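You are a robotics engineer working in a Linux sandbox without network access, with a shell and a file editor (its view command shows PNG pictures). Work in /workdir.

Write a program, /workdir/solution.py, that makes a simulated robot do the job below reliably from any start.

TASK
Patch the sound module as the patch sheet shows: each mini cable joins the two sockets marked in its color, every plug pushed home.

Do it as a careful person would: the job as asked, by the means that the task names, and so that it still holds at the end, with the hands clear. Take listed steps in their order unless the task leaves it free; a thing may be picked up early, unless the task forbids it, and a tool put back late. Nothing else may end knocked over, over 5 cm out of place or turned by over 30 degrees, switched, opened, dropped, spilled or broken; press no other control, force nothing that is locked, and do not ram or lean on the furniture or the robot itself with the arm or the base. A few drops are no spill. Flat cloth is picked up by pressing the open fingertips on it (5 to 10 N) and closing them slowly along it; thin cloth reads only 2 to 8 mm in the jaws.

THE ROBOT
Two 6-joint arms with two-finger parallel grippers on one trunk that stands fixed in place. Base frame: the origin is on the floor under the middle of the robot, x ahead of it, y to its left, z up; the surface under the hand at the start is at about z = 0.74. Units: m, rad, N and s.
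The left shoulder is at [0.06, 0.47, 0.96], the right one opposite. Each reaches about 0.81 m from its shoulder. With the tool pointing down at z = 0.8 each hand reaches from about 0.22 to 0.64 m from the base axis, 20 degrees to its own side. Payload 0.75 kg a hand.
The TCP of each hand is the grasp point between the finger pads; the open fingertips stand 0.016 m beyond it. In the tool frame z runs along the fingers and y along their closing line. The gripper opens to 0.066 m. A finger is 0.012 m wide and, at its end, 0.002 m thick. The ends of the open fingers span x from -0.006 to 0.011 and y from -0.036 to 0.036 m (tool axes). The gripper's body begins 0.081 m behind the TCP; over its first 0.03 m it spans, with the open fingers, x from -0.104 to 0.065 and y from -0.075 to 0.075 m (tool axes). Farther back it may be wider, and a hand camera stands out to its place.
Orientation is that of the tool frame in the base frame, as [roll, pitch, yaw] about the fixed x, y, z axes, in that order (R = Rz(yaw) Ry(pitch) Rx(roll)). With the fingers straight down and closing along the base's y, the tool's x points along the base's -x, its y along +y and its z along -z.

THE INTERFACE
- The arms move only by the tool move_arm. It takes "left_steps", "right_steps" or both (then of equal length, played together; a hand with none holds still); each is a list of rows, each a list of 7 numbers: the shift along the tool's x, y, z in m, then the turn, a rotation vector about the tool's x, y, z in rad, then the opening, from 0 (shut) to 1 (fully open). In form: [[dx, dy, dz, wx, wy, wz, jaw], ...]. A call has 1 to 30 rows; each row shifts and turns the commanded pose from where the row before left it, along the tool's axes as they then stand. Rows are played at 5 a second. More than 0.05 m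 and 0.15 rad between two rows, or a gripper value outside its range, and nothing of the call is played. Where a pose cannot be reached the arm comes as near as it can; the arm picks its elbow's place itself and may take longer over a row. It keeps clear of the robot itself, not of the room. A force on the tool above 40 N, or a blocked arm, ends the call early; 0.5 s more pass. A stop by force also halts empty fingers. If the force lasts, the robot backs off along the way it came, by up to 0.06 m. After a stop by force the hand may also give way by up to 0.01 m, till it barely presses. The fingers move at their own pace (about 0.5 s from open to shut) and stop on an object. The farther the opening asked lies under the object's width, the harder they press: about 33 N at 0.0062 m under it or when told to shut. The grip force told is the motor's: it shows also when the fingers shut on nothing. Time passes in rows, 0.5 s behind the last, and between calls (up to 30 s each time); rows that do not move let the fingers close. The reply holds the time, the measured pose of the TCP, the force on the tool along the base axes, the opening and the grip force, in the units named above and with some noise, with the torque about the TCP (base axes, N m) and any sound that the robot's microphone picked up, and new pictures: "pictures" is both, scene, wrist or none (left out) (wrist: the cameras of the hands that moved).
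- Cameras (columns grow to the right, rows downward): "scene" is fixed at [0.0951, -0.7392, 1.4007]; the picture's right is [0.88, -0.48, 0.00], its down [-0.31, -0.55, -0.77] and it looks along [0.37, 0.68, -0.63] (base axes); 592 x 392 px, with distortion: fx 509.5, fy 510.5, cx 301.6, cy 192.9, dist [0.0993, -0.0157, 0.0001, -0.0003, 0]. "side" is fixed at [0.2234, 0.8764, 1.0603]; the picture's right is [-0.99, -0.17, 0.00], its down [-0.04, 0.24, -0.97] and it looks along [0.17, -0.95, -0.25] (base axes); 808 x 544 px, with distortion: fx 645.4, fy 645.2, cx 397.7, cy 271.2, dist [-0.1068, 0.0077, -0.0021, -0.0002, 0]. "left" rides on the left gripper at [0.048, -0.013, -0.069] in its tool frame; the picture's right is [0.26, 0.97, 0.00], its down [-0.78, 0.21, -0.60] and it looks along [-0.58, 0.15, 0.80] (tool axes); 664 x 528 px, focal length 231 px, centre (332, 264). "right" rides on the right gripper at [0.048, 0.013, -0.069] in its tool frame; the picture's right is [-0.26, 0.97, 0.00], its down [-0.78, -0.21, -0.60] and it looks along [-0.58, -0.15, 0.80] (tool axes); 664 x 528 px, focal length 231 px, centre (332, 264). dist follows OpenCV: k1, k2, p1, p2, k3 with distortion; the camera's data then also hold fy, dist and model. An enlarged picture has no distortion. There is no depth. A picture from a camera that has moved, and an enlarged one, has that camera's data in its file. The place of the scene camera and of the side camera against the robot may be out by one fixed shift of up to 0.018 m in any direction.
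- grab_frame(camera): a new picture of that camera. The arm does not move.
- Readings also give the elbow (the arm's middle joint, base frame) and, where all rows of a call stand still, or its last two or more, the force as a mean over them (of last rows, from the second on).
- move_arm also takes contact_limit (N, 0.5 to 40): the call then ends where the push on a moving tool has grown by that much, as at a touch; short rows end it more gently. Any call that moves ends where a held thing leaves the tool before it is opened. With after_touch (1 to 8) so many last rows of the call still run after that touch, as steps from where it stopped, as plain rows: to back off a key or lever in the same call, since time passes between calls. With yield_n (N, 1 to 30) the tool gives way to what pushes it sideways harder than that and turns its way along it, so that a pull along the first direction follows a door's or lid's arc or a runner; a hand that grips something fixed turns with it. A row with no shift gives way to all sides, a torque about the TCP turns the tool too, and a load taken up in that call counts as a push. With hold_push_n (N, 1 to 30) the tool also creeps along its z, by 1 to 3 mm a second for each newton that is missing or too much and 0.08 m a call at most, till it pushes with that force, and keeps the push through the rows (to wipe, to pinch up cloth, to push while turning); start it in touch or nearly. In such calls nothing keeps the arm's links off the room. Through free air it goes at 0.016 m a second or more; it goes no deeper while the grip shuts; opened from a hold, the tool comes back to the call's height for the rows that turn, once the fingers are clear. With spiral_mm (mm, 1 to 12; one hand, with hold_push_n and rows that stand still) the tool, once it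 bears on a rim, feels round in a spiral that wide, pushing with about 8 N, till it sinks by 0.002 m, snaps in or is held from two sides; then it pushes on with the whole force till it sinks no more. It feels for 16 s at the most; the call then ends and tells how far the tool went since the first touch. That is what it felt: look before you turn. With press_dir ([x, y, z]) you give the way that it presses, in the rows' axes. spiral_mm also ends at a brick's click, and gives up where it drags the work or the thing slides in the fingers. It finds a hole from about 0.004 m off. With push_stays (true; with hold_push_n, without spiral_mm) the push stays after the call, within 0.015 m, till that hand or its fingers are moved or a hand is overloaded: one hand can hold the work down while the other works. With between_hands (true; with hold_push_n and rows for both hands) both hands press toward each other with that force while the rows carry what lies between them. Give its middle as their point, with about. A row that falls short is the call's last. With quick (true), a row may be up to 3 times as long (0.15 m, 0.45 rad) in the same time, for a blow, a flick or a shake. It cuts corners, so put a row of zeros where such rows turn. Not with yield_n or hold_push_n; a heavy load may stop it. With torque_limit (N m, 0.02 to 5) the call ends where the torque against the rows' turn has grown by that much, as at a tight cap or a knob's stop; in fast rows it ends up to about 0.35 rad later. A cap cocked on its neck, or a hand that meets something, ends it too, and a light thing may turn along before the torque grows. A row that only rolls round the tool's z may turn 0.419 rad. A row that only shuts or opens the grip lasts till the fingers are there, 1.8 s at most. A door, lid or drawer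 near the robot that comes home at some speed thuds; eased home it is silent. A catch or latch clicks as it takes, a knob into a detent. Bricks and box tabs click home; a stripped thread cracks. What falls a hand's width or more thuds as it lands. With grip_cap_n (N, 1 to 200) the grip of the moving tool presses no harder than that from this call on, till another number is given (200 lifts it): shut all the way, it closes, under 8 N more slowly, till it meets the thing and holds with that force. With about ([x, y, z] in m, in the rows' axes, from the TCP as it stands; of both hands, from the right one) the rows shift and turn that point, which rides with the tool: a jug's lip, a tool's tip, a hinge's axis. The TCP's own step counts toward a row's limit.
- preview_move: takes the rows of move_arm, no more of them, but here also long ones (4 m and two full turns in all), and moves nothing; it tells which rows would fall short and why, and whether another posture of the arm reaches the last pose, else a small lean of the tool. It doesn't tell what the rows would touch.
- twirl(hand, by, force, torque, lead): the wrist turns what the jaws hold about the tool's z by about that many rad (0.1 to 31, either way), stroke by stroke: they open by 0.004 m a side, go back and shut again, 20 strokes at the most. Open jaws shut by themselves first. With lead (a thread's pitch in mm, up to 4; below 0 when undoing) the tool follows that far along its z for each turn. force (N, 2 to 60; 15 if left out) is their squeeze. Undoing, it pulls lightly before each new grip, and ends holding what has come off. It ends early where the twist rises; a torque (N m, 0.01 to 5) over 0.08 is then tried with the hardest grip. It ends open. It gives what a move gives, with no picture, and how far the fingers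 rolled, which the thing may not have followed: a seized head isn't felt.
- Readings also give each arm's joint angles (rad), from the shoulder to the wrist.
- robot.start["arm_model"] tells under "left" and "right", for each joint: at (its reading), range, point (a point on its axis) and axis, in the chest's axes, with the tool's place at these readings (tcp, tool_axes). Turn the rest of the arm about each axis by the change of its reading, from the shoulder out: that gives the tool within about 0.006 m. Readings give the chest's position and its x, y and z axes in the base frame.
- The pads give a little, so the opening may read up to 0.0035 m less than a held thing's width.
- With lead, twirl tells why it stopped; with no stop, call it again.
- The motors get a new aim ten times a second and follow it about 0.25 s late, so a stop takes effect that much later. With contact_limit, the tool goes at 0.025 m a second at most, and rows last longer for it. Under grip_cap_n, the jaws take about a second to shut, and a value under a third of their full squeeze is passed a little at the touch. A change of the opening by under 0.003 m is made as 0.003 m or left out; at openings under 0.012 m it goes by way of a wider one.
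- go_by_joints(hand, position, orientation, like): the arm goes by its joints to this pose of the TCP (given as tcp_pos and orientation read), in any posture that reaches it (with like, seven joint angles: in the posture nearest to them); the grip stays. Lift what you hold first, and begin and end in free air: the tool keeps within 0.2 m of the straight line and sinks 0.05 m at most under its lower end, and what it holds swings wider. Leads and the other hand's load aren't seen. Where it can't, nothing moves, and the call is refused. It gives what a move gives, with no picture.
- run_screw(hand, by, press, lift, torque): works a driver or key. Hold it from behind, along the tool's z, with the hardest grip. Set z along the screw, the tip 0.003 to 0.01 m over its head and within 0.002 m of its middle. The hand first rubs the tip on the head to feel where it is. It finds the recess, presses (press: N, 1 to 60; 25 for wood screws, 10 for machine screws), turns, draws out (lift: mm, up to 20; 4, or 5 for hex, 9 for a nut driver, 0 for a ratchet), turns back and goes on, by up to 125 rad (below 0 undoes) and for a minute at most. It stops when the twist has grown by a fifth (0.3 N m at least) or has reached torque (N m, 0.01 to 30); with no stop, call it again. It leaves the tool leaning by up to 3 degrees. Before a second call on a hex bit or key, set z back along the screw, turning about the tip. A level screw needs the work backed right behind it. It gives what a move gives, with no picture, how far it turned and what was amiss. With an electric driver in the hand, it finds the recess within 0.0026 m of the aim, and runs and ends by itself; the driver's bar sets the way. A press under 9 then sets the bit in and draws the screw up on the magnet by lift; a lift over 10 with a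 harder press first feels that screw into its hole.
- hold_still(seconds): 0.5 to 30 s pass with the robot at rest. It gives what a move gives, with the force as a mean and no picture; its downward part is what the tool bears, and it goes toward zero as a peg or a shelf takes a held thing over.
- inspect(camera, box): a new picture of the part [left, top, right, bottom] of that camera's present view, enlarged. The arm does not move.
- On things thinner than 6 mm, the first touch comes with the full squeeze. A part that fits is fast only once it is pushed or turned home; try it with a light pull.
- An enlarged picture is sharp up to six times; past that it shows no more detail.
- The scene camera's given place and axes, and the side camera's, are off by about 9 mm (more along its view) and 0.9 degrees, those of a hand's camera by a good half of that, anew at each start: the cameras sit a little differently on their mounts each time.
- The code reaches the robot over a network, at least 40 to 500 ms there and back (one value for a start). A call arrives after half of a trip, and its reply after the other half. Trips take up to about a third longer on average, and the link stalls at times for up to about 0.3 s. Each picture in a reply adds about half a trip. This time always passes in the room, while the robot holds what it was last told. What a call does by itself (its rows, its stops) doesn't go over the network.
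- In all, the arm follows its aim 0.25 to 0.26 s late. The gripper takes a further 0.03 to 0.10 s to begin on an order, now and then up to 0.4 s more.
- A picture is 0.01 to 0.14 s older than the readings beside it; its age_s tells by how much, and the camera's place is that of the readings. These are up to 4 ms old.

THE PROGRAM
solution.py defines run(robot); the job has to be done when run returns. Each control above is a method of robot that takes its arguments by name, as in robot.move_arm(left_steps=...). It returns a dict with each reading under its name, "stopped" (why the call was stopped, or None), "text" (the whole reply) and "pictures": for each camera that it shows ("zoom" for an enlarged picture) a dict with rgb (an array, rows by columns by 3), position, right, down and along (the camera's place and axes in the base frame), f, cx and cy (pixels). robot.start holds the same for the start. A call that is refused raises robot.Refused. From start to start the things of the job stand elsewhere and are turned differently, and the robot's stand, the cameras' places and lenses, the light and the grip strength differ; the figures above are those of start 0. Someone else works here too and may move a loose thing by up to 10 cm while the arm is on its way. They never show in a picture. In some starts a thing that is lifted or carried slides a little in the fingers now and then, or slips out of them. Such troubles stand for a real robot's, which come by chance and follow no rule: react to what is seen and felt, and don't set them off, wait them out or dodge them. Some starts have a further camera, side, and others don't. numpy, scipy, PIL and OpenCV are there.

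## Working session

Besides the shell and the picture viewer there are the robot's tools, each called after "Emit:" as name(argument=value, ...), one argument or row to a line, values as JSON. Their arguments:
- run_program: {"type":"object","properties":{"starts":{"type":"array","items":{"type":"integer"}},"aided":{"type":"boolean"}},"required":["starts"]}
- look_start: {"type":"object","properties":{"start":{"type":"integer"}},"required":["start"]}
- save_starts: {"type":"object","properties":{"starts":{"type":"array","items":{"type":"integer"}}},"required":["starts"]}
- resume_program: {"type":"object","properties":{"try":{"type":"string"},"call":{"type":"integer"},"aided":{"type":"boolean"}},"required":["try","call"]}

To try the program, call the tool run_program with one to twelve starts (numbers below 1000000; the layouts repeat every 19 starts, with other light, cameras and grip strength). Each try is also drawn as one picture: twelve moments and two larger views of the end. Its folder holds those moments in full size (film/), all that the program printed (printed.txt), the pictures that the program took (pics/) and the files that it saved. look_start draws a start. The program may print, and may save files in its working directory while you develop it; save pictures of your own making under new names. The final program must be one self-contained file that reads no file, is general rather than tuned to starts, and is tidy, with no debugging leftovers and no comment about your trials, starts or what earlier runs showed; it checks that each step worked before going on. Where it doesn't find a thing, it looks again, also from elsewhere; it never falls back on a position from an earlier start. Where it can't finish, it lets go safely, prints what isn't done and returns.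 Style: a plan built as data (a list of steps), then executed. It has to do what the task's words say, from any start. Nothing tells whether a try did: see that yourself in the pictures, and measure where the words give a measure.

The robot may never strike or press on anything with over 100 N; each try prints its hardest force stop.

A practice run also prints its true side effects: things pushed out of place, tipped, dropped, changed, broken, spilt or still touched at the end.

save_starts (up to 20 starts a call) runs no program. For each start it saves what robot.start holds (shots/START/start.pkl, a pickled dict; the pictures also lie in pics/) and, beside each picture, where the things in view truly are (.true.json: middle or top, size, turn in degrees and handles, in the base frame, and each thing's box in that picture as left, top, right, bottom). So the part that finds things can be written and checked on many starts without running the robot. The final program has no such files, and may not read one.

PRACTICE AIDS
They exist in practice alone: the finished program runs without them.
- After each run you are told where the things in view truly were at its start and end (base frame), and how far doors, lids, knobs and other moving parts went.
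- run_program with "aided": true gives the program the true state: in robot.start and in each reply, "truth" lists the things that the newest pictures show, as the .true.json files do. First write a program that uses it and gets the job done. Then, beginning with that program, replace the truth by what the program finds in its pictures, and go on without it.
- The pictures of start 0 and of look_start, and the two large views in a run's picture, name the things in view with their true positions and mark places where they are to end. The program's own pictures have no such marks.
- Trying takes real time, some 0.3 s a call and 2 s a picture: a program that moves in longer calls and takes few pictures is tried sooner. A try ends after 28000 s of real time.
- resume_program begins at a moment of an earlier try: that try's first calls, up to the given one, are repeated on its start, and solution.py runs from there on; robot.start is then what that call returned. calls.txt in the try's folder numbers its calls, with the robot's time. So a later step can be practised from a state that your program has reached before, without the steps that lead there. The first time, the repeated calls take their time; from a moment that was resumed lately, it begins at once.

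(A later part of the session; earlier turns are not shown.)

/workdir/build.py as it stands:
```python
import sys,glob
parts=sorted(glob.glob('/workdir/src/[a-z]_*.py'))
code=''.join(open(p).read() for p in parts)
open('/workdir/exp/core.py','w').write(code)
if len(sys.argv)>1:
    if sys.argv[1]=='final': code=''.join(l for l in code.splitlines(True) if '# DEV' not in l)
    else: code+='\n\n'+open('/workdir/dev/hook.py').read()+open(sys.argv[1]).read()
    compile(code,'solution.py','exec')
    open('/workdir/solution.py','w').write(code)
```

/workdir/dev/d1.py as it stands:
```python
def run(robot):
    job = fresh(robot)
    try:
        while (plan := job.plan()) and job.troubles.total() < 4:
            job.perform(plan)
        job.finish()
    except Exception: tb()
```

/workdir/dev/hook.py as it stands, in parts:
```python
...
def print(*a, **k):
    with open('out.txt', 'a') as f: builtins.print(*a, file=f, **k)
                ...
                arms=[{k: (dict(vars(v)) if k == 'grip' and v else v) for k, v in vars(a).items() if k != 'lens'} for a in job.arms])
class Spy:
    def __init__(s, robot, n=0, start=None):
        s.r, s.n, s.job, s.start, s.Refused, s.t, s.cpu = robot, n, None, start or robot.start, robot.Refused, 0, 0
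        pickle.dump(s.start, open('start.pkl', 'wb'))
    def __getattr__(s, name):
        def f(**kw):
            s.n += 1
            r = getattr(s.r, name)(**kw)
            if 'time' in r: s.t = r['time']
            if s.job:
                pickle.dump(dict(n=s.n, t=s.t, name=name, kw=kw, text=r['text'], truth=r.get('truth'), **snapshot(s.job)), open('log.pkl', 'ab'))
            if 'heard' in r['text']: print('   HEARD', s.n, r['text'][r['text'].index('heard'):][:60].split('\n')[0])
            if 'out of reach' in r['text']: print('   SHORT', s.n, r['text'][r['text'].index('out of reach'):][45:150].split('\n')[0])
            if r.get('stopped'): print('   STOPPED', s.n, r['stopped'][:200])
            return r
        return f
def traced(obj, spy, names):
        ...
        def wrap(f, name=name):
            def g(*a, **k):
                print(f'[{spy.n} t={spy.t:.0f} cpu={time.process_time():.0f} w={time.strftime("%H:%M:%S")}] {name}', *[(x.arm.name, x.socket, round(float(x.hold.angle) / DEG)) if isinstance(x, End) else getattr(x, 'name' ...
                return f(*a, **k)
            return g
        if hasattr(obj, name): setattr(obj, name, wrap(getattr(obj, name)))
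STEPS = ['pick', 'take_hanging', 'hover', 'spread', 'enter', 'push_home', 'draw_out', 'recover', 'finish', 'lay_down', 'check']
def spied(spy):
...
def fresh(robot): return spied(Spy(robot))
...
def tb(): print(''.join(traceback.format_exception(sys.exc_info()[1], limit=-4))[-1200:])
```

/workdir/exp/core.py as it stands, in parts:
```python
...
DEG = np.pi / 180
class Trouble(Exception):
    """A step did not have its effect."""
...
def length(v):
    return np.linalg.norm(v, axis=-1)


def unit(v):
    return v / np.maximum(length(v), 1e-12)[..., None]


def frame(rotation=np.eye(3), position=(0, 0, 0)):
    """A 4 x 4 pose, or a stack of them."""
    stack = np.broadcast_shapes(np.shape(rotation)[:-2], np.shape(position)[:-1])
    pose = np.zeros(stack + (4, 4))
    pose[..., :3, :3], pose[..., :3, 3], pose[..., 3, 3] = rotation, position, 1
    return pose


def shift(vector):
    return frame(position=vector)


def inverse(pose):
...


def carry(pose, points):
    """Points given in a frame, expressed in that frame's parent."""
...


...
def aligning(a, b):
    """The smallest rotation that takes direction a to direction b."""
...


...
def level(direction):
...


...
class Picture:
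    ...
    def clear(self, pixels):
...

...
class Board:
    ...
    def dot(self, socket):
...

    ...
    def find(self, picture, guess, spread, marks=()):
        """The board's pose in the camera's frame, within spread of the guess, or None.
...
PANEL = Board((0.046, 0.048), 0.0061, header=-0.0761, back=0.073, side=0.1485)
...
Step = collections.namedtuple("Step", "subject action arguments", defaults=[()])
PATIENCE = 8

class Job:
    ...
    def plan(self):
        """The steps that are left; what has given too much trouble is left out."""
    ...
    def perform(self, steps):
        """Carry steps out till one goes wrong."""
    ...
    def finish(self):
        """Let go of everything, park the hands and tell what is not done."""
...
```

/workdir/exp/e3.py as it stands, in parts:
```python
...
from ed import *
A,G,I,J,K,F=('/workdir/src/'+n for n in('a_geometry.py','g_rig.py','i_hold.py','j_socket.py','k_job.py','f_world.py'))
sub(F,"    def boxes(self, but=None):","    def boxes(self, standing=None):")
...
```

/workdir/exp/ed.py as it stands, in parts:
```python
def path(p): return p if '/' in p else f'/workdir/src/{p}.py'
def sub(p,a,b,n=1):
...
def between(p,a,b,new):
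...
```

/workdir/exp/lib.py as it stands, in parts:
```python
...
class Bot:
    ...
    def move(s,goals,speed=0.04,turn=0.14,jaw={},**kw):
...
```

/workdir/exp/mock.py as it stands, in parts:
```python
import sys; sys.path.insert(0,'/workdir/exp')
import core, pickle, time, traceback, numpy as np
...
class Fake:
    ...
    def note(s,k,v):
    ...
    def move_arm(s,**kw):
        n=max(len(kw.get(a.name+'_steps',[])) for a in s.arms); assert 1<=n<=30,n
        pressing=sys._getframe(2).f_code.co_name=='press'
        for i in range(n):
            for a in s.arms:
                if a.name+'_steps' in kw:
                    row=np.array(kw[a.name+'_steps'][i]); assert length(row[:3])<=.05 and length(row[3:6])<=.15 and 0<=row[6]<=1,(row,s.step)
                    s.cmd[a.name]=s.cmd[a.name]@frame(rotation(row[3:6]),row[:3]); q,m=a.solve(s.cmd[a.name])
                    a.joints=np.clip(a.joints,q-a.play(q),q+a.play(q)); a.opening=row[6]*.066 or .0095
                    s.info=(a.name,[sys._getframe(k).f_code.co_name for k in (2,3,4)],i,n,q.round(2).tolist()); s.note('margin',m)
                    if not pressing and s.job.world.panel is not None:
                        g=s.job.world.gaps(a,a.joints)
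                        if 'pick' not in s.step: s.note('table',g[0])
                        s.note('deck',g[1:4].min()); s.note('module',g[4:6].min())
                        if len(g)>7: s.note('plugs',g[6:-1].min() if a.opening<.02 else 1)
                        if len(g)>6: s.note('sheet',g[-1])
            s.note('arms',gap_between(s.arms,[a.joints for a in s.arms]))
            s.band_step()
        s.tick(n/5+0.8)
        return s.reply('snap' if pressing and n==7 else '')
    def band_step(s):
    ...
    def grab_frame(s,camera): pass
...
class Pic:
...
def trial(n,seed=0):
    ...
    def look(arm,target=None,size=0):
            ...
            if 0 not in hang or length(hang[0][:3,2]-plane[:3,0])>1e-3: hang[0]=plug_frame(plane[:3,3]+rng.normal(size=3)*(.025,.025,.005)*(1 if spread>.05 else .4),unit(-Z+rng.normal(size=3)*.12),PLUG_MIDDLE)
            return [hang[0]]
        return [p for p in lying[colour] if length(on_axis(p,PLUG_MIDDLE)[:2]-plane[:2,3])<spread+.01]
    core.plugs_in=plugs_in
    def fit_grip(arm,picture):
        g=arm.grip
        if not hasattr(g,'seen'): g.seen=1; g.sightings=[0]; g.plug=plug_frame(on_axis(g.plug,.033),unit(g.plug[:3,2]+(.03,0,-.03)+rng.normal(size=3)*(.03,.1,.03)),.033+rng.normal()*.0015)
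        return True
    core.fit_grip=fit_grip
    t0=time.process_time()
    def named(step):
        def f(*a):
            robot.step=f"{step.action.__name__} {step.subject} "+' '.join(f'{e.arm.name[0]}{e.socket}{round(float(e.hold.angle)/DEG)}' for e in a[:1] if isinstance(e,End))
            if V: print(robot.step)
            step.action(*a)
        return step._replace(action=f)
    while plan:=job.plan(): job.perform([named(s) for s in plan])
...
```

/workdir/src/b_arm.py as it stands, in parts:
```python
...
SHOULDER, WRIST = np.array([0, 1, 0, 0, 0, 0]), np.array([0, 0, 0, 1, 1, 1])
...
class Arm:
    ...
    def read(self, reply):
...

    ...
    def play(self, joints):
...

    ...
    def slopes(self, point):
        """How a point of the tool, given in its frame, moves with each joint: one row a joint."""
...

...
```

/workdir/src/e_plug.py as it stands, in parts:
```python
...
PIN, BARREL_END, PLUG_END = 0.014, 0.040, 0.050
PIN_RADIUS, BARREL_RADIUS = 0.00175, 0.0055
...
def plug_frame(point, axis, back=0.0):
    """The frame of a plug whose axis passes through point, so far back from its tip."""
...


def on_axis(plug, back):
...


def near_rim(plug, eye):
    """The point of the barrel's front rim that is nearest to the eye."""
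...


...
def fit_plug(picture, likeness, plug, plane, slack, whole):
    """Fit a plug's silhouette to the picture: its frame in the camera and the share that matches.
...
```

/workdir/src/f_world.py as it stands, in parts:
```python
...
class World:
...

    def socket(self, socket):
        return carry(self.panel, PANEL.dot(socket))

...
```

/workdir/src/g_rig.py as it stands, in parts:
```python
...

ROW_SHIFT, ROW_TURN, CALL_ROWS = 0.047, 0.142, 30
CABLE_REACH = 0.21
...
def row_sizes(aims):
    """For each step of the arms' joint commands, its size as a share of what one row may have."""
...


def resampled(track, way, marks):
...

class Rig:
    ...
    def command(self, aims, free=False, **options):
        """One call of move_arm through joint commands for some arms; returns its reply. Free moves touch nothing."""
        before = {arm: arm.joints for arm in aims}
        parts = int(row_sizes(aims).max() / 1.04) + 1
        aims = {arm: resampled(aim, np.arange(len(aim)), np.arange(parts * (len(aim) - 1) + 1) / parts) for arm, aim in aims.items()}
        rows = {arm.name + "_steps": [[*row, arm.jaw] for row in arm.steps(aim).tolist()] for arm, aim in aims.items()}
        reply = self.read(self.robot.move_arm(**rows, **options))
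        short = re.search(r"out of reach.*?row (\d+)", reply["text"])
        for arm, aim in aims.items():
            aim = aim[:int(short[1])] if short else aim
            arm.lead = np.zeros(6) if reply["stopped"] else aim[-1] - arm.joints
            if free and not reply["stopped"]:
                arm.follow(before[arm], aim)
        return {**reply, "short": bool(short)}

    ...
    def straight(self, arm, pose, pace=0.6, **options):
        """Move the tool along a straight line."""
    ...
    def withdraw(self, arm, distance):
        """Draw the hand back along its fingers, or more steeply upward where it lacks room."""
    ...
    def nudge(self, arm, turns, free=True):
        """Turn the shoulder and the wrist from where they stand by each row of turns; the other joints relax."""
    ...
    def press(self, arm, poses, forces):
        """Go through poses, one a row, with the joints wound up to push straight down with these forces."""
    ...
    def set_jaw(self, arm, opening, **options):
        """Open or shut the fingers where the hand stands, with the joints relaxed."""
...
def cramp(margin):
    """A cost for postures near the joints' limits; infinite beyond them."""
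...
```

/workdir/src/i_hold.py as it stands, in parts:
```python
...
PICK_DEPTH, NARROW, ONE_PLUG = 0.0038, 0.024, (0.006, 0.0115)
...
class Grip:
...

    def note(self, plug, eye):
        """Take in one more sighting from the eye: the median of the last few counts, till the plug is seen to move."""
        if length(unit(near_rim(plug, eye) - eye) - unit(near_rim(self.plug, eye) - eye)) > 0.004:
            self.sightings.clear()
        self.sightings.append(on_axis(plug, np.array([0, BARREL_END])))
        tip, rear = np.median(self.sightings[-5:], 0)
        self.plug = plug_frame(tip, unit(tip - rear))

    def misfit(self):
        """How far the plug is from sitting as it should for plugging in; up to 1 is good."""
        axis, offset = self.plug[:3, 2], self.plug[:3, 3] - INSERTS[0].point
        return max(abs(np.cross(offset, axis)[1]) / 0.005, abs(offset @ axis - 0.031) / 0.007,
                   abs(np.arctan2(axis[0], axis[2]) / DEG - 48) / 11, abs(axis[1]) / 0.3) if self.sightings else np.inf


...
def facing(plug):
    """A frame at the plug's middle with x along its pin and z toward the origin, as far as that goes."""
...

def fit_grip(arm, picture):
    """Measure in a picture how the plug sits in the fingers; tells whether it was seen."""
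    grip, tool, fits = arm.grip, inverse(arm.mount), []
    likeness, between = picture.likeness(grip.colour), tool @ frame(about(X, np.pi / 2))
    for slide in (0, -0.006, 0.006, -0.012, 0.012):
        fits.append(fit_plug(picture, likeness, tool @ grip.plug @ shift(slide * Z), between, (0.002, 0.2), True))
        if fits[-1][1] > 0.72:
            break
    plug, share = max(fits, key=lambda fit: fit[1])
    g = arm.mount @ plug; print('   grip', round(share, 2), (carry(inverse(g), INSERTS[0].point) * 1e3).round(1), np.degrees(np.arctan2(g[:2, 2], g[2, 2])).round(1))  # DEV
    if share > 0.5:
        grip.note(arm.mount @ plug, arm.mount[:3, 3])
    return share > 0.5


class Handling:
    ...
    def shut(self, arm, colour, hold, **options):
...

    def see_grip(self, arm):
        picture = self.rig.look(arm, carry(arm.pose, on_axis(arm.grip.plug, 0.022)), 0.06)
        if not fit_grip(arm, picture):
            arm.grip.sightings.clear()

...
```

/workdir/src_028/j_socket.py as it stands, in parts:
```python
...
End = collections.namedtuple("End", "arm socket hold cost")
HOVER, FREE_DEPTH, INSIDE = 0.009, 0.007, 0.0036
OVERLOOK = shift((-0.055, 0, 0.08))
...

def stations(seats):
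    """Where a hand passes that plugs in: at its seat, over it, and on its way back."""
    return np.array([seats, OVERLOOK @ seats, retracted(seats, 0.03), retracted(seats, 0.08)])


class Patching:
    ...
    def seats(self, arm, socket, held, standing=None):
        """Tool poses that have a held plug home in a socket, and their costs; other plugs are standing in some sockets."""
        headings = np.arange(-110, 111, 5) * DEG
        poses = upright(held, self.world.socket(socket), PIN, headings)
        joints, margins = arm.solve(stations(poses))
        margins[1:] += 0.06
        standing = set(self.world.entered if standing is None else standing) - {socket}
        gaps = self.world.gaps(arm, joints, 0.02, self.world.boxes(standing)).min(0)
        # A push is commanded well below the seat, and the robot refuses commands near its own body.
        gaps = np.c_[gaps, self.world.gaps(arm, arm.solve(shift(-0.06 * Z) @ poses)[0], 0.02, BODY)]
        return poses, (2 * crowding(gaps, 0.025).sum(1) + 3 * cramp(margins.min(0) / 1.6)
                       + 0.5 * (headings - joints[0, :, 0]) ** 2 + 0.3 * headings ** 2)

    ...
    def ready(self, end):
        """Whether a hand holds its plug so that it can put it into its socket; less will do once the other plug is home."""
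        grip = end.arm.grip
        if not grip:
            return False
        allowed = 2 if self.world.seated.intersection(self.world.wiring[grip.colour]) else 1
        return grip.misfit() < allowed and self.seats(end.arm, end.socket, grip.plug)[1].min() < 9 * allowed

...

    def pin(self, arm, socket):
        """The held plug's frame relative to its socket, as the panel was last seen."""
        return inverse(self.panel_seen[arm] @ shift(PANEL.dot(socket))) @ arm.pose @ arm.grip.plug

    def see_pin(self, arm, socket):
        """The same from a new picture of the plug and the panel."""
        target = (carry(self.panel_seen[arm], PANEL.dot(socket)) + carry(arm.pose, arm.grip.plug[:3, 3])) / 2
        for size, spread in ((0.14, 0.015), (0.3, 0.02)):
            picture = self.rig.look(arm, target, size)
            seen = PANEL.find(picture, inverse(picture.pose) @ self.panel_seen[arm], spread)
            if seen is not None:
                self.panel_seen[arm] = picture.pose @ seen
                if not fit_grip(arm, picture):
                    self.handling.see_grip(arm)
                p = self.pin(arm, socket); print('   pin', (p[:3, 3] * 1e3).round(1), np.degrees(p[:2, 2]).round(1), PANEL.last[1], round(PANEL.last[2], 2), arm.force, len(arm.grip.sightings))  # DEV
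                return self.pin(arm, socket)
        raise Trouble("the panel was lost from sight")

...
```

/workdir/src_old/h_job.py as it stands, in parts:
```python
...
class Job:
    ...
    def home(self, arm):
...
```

```bash
cd /workdir && cat > /tmp/e1.py <<'EOF'
import sys; sys.path.insert(0,'/workdir/exp')
from ed import *
between('j_socket','HOVER, FREE_DEPTH','def stations','''# The pin's tip hovers over the panel; depths at which it is in the mouth, surely inside, at the spring, and home.
HOVER, IN_MOUTH, INSIDE, AT_SPRING, HOME = 0.009, 0.0008, 0.004, 0.008, 0.0134
OVERLOOK = shift((-0.055, 0, 0.08))
# How far beyond the hole to aim, try after try: a picture tells distances least well.
AIMS = np.array([-0.3, -0.3, -1.5, 0.9, -0.3, -2.7, 2.1]) / 1000
# Once the tip has landed, row by row: the further depth that is asked, and a wiggle of the hand's roll.
WIGGLE = np.transpose([np.linspace(0, 0.004, 9), 0.05 * np.sin(np.arange(9) * np.pi / 2)])


''')
sub('j_socket','''        margins[1:] += 0.06
''','')
sub('j_socket','3 * cramp(margins.min(0) / 1.6)','3 * cramp((margins.min(0) + 0.05) / 1.75)')
sub('j_socket','''        return grip.misfit() < allowed and self.seats(end.arm, end.socket, grip.plug)[1].min() < 9 * allowed''',
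'''        return grip.misfit() < allowed and self.seats(end.arm, end.socket, grip.plug)[1].min() < allowed * max(9, 2 * end.cost)''')
s=open('/workdir/src/j_socket.py').read()
i=s.index('    def pin(self, arm, socket):')
s=s[:i]+'''    def at_socket(self, arm, socket):
        """The tool's pose relative to a socket, as the panel was last seen."""
        return inverse(self.panel_seen[arm] @ shift(PANEL.dot(socket))) @ arm.pose

    def see_socket(self, arm, socket, held):
        """A close picture of a socket and of a plug that is held so; the panel is found in it afresh."""
        target = (carry(self.panel_seen[arm], PANEL.dot(socket)) + carry(arm.pose, on_axis(held, 0.005))) / 2
        for size, spread in ((0.14, 0.015), (0.3, 0.02)):
            picture = self.rig.look(arm, target, size)
            seen = PANEL.find(picture, inverse(picture.pose) @ self.panel_seen[arm], spread)
            if seen is not None:
                self.panel_seen[arm] = picture.pose @ seen
                return picture
        raise Trouble("the panel was lost from sight")

    def see_pin(self, arm, socket, whole=True):
        """The held plug's frame relative to its socket, from a new picture; whole means that its tip is in the open."""
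        if not fit_grip(arm, self.see_socket(arm, socket, arm.grip.plug), whole):
            self.handling.see_grip(arm, whole)
        p = self.at_socket(arm, socket) @ arm.grip.plug; print('   pin', (p[:3, 3] * 1e3).round(1), np.degrees(p[:2, 2]).round(1), PANEL.last[1], round(PANEL.last[2], 2), arm.force, len(arm.grip.sightings))  # DEV
        return self.at_socket(arm, socket) @ arm.grip.plug

    def depth(self, arm, socket, held):
        """How deep the pin of a standing plug is in its socket, from the line of sight to its barrel's rim."""
        tool = self.at_socket(arm, socket)
        eye = carry(tool, arm.mount[:3, 3])
        sight = near_rim(tool @ held, eye) - eye
        return PIN - eye[2] - sight[2] * (length(eye[:2]) - BARREL_RADIUS) / length(sight[:2])

    def bring(self, arm, socket, held, height):
        """Move the hand so that a plug which is held so stands square, with its tip at a height over the socket."""
        plug, way = arm.pose @ held, height * Z - (self.at_socket(arm, socket) @ held)[:3, 3]
        turn = frame(aligning(plug[:3, 2], -self.panel_seen[arm][:3, 2]), plug[:3, 3] + self.world.panel[:3, :3] @ way)
        self.rig.straight(arm, turn @ shift(-plug[:3, 3]) @ arm.pose, pace=0.4)
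        self.panel_seen[arm] = shift((self.world.panel - self.panel_seen[arm])[:3, :3] @ way) @ self.panel_seen[arm]

    def line_up(self, arm, socket):
        """By sight, bring the pin's tip a little over the socket with the plug square to the panel."""
        for height in (0.03, HOVER, HOVER, HOVER):
            self.bring(arm, socket, arm.grip.plug, height)
            pin = self.see_pin(arm, socket)
            if arm.grip.misfit() > 2:
                raise Trouble(f"the {arm.grip.colour} plug has shifted in the {arm.name} hand")
            if length(pin[:3, 3] - HOVER * Z) < 0.005 and length(pin[:2, 2]) < 2.5 * DEG:
                return

    def steering(self, arm):
        """Joint turns that move the pin's tip.

        First for a metre along each of the panel's axes, by the shoulder and the wrist; then for a metre down by
        the shoulder alone, and how far that takes the tip aside. The other joints rest, and so add no play.
        """
        tip, rear = ((arm.slopes(point) @ self.world.panel[:3, :3]).T for point in on_axis(arm.grip.plug, np.array([0, 0.003])))
        down = SHOULDER / -tip[2, 1]
        return np.linalg.pinv(np.vstack([tip * (SHOULDER + WRIST), (rear - tip) * WRIST]))[:, :3], down, tip @ down + Z

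    def peck(self, arm, socket, aim):
        """Aim the tip with the wrist, land it with the shoulder alone, and wiggle it in; tells where it has got to."""
        for left in range(6, -1, -1):
            way = aim - (self.at_socket(arm, socket) @ arm.grip.plug)[:3, 3]
            steer, down, drift = self.steering(arm)
            turns = steer @ way
            height, miss = min(-way[2], turns[1] / down[1]), length((way + drift * way[2])[:2])
            print('      aim', ((way + drift * way[2])[:2] * 1e3).round(1), round(height * 1e3, 1), (turns * 1e3).round(1), arm.looseness[1].round(2))  # DEV
            if not left or (miss < 0.0008 and height > 0.0035):
                break
            if height > 0.0035:
                self.rig.nudge(arm, np.outer((0.5, 1), turns * WRIST))
            else:  # up, and a little down again to take up the shoulder's play
                self.rig.nudge(arm, np.outer(height - HOVER - np.array([0.002, 0.002, 0]), down))
            self.see_pin(arm, socket)
        landing = down * (0.0015 - way[2])
        q = arm.joints  # DEV
        self.rig.nudge(arm, np.vstack([0.6 * landing, landing + WIGGLE @ (steer @ -Z, np.eye(6)[5])]), free=False)
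        print('      peck', ((arm.joints - q) * 1e3).round(1), ((landing + WIGGLE[-1, 0] * steer @ -Z) * 1e3).round(1), (arm.lead * 1e3).round(1))  # DEV
        return self.see_pin(arm, socket, whole=False)

    def drive(self, arm, socket, depth, force):
        """Push the pin toward a depth in its socket, with the fingers centred over that; tells whether it snapped in."""
        pin = self.at_socket(arm, socket) @ arm.grip.plug
        way = np.r_[-0.7 * on_axis(pin, 0.03)[:2].clip(-0.004, 0.004), -depth - pin[2, 3]]
        poses = shift(np.outer((0.4, 0.8, 1, 1, 1, 1, 1), self.world.panel[:3, :3] @ way)) @ arm.pose
        reply = self.rig.press(arm, poses, force * np.array([0.25, 0.6, 1, 1, 1, 0.5, 0]))
        print('   drive', force, "snap" in reply["text"], (way * 1e3).round(1), arm.force)  # DEV
        return "snap" in reply["text"]

    def enter(self, end):
        """Get the pin into its socket, as far as it goes freely."""
        arm, socket, error = end.arm, end.socket, np.zeros(3)
        self.line_up(arm, socket)
        for beyond in AIMS:
            sight = (self.at_socket(arm, socket)[:3, :3] @ (arm.grip.plug - arm.mount)[:3, 3])
            print('    try', beyond * 1e3, (error * 1e3).round(1))  # DEV
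            pin = self.peck(arm, socket, beyond * level(sight) + error)
            if pin[2, 3] > -IN_MOUTH:
                # The tip rests on the panel, so its seen height shows how far its distance is misjudged.
                error = 0.7 * min(pin[2, 3], 0.0008) * sight / sight[2]
            elif length(pin[:2, 3]) < 0.0035 and (pin[2, 3] > -1.1 * INSIDE or length(on_axis(pin, 0.03)[:2]) > 0.0015):
                self.drive(arm, socket, AT_SPRING, 5)
                pin = self.see_pin(arm, socket, whole=False)
            if pin[2, 3] < -INSIDE and length(pin[:2, 3]) < 0.0045:
                self.world.entered[socket], arm.grip.socket = arm.grip.colour, socket
                self.world.panel[:2, 3] += (carry(arm.pose, arm.grip.plug[:3, 3]) - self.world.socket(socket))[:2] / 2
                return
            if length(pin[:2, 2]) > 5 * DEG or length(pin[:2, 3]) > 0.009:
                self.line_up(arm, socket)
        raise Trouble(f"the {arm.grip.colour} plug did not find its socket")

    def see_standing(self, arm, socket, held):
        """How deep the plug that should stand in a socket is in it; None if there is none."""
        picture = self.see_socket(arm, socket, held)
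        likeness = picture.likeness(self.world.entered[socket])
        for depth in (AT_SPRING, PIN, INSIDE):
            plug = inverse(self.at_socket(arm, socket) @ arm.mount) @ plug_frame(np.zeros(3), -Z, depth)
            plug, share = fit_plug(picture, likeness, plug, facing(plug), (0.002, 0.1), False)
            pin = self.at_socket(arm, socket) @ arm.mount @ plug
            print('   standing', round(share, 2), (pin[:3, 3] * 1e3).round(1), np.degrees(pin[:2, 2]).round(1), round(self.depth(arm, socket, arm.mount @ plug) * 1e3, 1))  # DEV
            if share > 0.5 and length(on_axis(pin, PIN)[:2]) < 0.005 and length(pin[:2, 2]) < 20 * DEG:
                return self.depth(arm, socket, arm.mount @ plug)
        return None

    def take_standing(self, end):
        """Grip a plug that stands in its socket, unless the hand holds it already."""
        arm, socket, held = end.arm, end.socket, end.hold.plug()
        if arm.grip:
            return
        colour, short = self.world.entered[socket], shift(0.022 * Z) @ held
        self.bring(arm, socket, short, -AT_SPRING)
        depth = self.see_standing(arm, socket, short)
        if depth is None:
            self.world.forget(socket)
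            raise Trouble(f"the {colour} plug no longer stands in its socket")
        for _ in range(4):
            self.bring(arm, socket, held, -depth)
            self.see_socket(arm, socket, held)
            plug = inverse(self.at_socket(arm, socket)) @ plug_frame(np.zeros(3), -Z, depth)
            print('   regrip', ((on_axis(plug, 0.03) - on_axis(held, 0.03)) * 1e3).round(1))  # DEV
            if length(on_axis(plug, 0.03) - on_axis(held, 0.03)) < 0.0025:
                break
        self.handling.shut(arm, colour, end.hold)
        arm.grip.plug, arm.grip.socket = plug, socket

    def let_go(self, arm):
        arm.grip = None
        self.rig.set_jaw(arm, NARROW)

    def push_home(self, end):
        """Push the entered plug till it snaps in, and let go of it. One that jams is gripped anew: it rights itself."""
        arm, socket = end.arm, end.socket
        colour = self.world.entered[socket]
        for force in (30, 34, 37):
            self.take_standing(end)
            pin = self.see_pin(arm, socket, whole=False)
            if pin[2, 3] > -INSIDE / 2 or length(pin[:2, 3]) > 0.007:
                arm.grip.socket = None
                self.world.forget(socket)
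                raise Trouble(f"the {colour} plug has left its socket")
            if not self.drive(arm, socket, PIN, force):
                self.see_pin(arm, socket, whole=False)
                depth = self.depth(arm, socket, arm.grip.plug)
                print('   depth', round(depth * 1e3, 1))  # DEV
                if depth < HOME:
                    if depth > 1.5 * INSIDE:
                        self.let_go(arm)
                    continue
            self.see_pin(arm, socket, whole=False); print('   depth', round(self.depth(arm, socket, arm.grip.plug) * 1e3, 1))  # DEV
            self.world.seated.add(socket)
            self.let_go(arm)
            self.rig.withdraw(arm, 0.08)
            return
        raise Trouble(f"the {colour} plug did not go home")

    def draw_out(self, end):
        """Take a plug straight out of its socket again; lets go of one that stays."""
        arm, socket = end.arm, end.socket
        self.take_standing(end)
        for force in (6, 12, 20):
            if socket in self.world.seated:
                poses = shift(np.outer((0.4, 0.8, 1, 1), PIN * Z)) @ arm.pose
                if "pop" in self.rig.press(arm, poses, -force * np.array([0.3, 0.7, 1, 0]))["text"]:
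                    self.world.seated.remove(socket)
        if socket in self.world.seated:
            self.let_go(arm)
            raise Trouble(f"the {self.world.entered[socket]} plug does not come out")
        arm.grip.socket = None
        self.world.forget(socket)
        self.rig.straight(arm, shift(0.05 * Z) @ arm.pose, pace=0.35)
        self.handling.see_grip(arm)
'''
open('/workdir/src/j_socket.py','w').write(s)
sub('j_socket',"sight = (self.at_socket(arm, socket)[:3, :3] @ (arm.grip.plug - arm.mount)[:3, 3])","sight = self.at_socket(arm, socket)[:3, :3] @ (arm.grip.plug - arm.mount)[:3, 3]")
sub('f_world','''    def socket(self, socket):''','''    def forget(self, socket):
        """Note that a socket is empty again."""
        del self.entered[socket]
        self.seated.discard(socket)

    def socket(self, socket):''')
between('i_hold','    def note(self, plug, eye):','    def misfit','''    def note(self, plug, eye, whole):
        """Take in one more sighting from the eye: the median of the last few counts, till the plug is seen to move.

        One that may not show the pin's tip counts only if there is no better one.
        """
        if length(unit(near_rim(plug, eye) - eye) - unit(near_rim(self.plug, eye) - eye)) > 0.004:
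            self.sightings.clear()
        if whole or not self.sightings:
            self.sightings.append(on_axis(plug, np.array([0, BARREL_END])))
        tip, rear = np.median(self.sightings[-5:], 0)
        self.plug = plug_frame(tip, unit(tip - rear))

''')
sub('i_hold','def fit_grip(arm, picture):','def fit_grip(arm, picture, whole):')
sub('i_hold','between, (0.002, 0.2), True))','between, (0.002, 0.2), whole))')
sub('i_hold','grip.note(arm.mount @ plug, arm.mount[:3, 3])','grip.note(arm.mount @ plug, arm.mount[:3, 3], whole)')
sub('i_hold','def see_grip(self, arm):','def see_grip(self, arm, whole=True):')
sub('i_hold','        if not fit_grip(arm, picture):','        if not fit_grip(arm, picture, whole):')
sub('g_rig','''        parts = int(row_sizes(aims).max() / 1.04) + 1
        aims = {arm: resampled(aim, np.arange(len(aim)), np.arange(parts * (len(aim) - 1) + 1) / parts) for arm, aim in aims.items()}
''','''        way = np.r_[0, np.cumsum(np.floor(row_sizes(aims) / 1.04) + 1)]  # a step that is too long is split
        aims = {arm: resampled(aim, way, np.arange(way[-1] + 1)) for arm, aim in aims.items()}
''')
sub('g_rig','CALL_ROWS = 0.047, 0.142, 30','CALL_ROWS = 0.047, 0.142, 28')
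sub('k_job','PATIENCE = 8','PATIENCE = 12')
EOF
cat exp/ed.py; python3 /tmp/e1.py && sed -n 1,24p exp/mock.py | cut -c1-260
```

```text
def path(p): return p if '/' in p else f'/workdir/src/{p}.py'
def sub(p,a,b,n=1):
    p=path(p); s=open(p).read(); assert s.count(a)>=1,(p,a); open(p,'w').write(s.replace(a,b) if n==0 else s.replace(a,b,n))
def between(p,a,b,new):
    p=path(p); s=open(p).read(); i=s.index(a); j=s.index(b,i) if b else len(s); open(p,'w').write(s[:i]+new+s[j:])
import sys; sys.path.insert(0,'/workdir/exp')
import core, pickle, time, traceback, numpy as np
from core import *
np.set_printoptions(precision=3, suppress=True, linewidth=190)
LAY=pickle.load(open('/workdir/exp/lay.pkl','rb'))
WIRING={'green':[(1,1),(1,2)],'yellow':[(1,0),(1,3)],'red':[(0,3),(2,4)],'purple':[(0,1),(1,4)],'blue':[(0,4),(2,5)],'orange':[(0,2),(1,5)]}
V='-v' in sys.argv; BAND='-b' in sys.argv
core.print=(lambda *a,**k: print(*a)) if V else (lambda *a,**k: print('    !',*a) if not str(a[0]).startswith(' ') else None)
class Fake:
    class Refused(Exception): pass
    def __init__(s,n):
        s.start=pickle.load(open(f'/workdir/shots/{n}/start.pkl','rb')); s.arms=[Arm(h,s.start) for h in HANDS]
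        s.cmd={a.name:a.pose.copy() for a in s.arms}; s.t=0; s.job=None; s.worst={}; s.step=''; s.times={}; s.info=None; s.band=None; s.needs={}
    def tick(s,dt): s.t+=dt; s.times[s.step.split()[0]]=s.times.get(s.step.split()[0],0)+dt
    def reply(s,text=''):
        r=dict(text=text,stopped=None,time=s.t)
        for a in s.arms:
            T=a.links(a.joints)[0]
            r.update({a.name+'_tcp_pos':T[:3,3],a.name+'_orientation':Rotation.from_matrix(T[:3,:3]).as_euler('xyz'),a.name+'_opening':a.opening,a.name+'_wrist_force':[0,0,0]})
        return r
    def note(s,k,v):
        if v<s.worst.get(k,(9,))[0]: s.worst[k]=(round(float(v),3),s.step,s.info)
    def move_arm(s,**kw):
        n=max(len(kw.get(a.name+'_steps',[])) for a in s.arms); assert 1<=n<=30,n
```

```bash
cd /workdir && python3 - <<'EOF'
import sys; sys.path.insert(0,'/workdir/exp')
from ed import *
sub('exp/mock.py','def fit_grip(arm,picture):','def fit_grip(arm,picture,whole):')
sub('exp/mock.py',"return s.reply('snap' if pressing and n==7 else '')","return s.reply('snap' if pressing and n==7 and sys._getframe(4).f_code.co_name=='push_home' else '')")
sub('exp/mock.py',"    core.fit_grip=fit_grip","    core.fit_grip=fit_grip; core.fit_plug=lambda picture,likeness,plug,*a: (plug,1)")
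open('dev/d1.py','w').write('''def run(robot):
    job = fresh(robot)
    try:
        while (plan := job.plan()) and job.troubles.total() < 14:
            job.perform(plan)
        job.finish()
    except Exception: tb()
''')
sub('dev/hook.py',"            s.n += 1\n","            s.n += 1\n            if s.t > LIMIT: raise TimeoutError('dev limit')\n")
sub('dev/hook.py',"class Spy:","LIMIT = 950\nclass Spy:")
sub('dev/hook.py',"STEPS = ['pick',","STEPS = ['take_standing', 'pick',")
sub('dev/hook.py',"                return f(*a, **k)\n","                if name == 'pick' and spy.job.world.seated: spy.grab_frame(camera='scene')\n                return f(*a, **k)\n")
EOF
python3 build.py dev/d1.py && (python3 exp/mock.py 0 1 2 3 4 5 6 7 8 9 > /tmp/m1.txt 2>&1 & python3 exp/mock.py 10 11 12 13 14 15 16 17 18 > /tmp/m2.txt 2>&1; wait; cut -c1-420 /tmp/m1.txt /tmp/m2.txt)
```

```text
0 seated 12 t 615 cpu 9 {} gyrpbo
     {'arms': (0.019, 'push_home green r(1, 2)48', ('right', ['set_jaw', 'let_go', 'push_home'], 0, 1, [1.05, 0.85, 1.38, -1.36, 0.55, 1.77]))}
1 seated 12 t 622 cpu 9 {} gypbro
     {'plugs': (-0.002, 'enter red r(2, 4)48', ('right', ['nudge', 'peck', 'enter'], 9, 10, [0.35, 0.62, 1.84, 1.25, 0.91, -2.25]))}
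2 seated 12 t 609 cpu 10 {} gyrpbo
     {}
3 seated 12 t 597 cpu 10 {} gyrpbo
     {}
4 seated 12 t 603 cpu 10 {} gyrpbo
     {}
5 seated 12 t 608 cpu 10 {} gyrpbo
     {}
6 seated 12 t 602 cpu 10 {} gyrpbo
     {}
7 seated 12 t 604 cpu 9 {} gyrpbo
     {}
8 seated 12 t 611 cpu 9 {} gypbro
     {'plugs': (-0.001, 'enter red r(2, 4)48', ('right', ['nudge', 'peck', 'enter'], 8, 10, [0.36, 0.6, 1.84, 1.22, 0.82, -2.26]))}
9 seated 12 t 619 cpu 10 {} gbyrpo
     {'arms': (0.017, 'enter blue r(2, 5)48', ('right', ['play', 'straight', 'bring'], 3, 4, [1.19, 0.57, 1.75, -1.35, 0.62, 1.95])), 'plugs': (-0.002, 'enter orange l(0, 2)48', ('left', ['nudge', 'peck', 'enter'], 6, 10, [-0.72, 0.36, 2.36, -1.9, 0.66, 2.6]))}
{'find_module': 3, 'read_sheet': 3, 'find_cables': 4, 'pick': 121, 'take_ends': 237, 'hover': 78, 'enter': 101, 'push_home': 70, 'finish': 4}
10 seated 12 t 615 cpu 10 {} gyrpbo
     {}
11 seated 12 t 608 cpu 9 {} gyrpbo
     {'arms': (0.015, 'hover yellow ', ('right', ['play', 'route', 'spread'], 2, 27, [1.18, -0.04, 1.44, -1.22, 0.54, -0.34]))}
12 seated 12 t 611 cpu 10 {} gyrpbo
     {'margin': (-0.065, 'push_home blue l(0, 4)52', ('left', ['press', 'drive', 'push_home'], 6, 7, [-1.11, 1.24, 0.63, 0.74, 0.5, -1.04]))}
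13 seated 12 t 615 cpu 10 {} gyrpbo
     {'margin': (-0.057, 'take_ends green ', ('left', ['play', 'straight', 'take_hanging'], 2, 3, [-0.75, 0.82, 0.44, -0.56, 1.5, 0.29]))}
14 seated 12 t 601 cpu 10 {} gyrpbo
     {'arms': (0.019, 'push_home green r(1, 2)48', ('right', ['set_jaw', 'let_go', 'push_home'], 0, 1, [0.99, 0.82, 1.41, -1.37, 0.57, 1.9]))}
15 seated 12 t 605 cpu 10 {} gyrpbo
     {}
16 seated 12 t 612 cpu 10 {} gyrpbo
     {}
17 seated 12 t 604 cpu 9 {} gyrpbo
     {}
18 seated 12 t 606 cpu 10 {} gyrpbo
     {}
{'find_module': 2, 'read_sheet': 2, 'find_cables': 4, 'pick': 119, 'take_ends': 233, 'hover': 71, 'enter': 101, 'push_home': 70, 'finish': 3}
```

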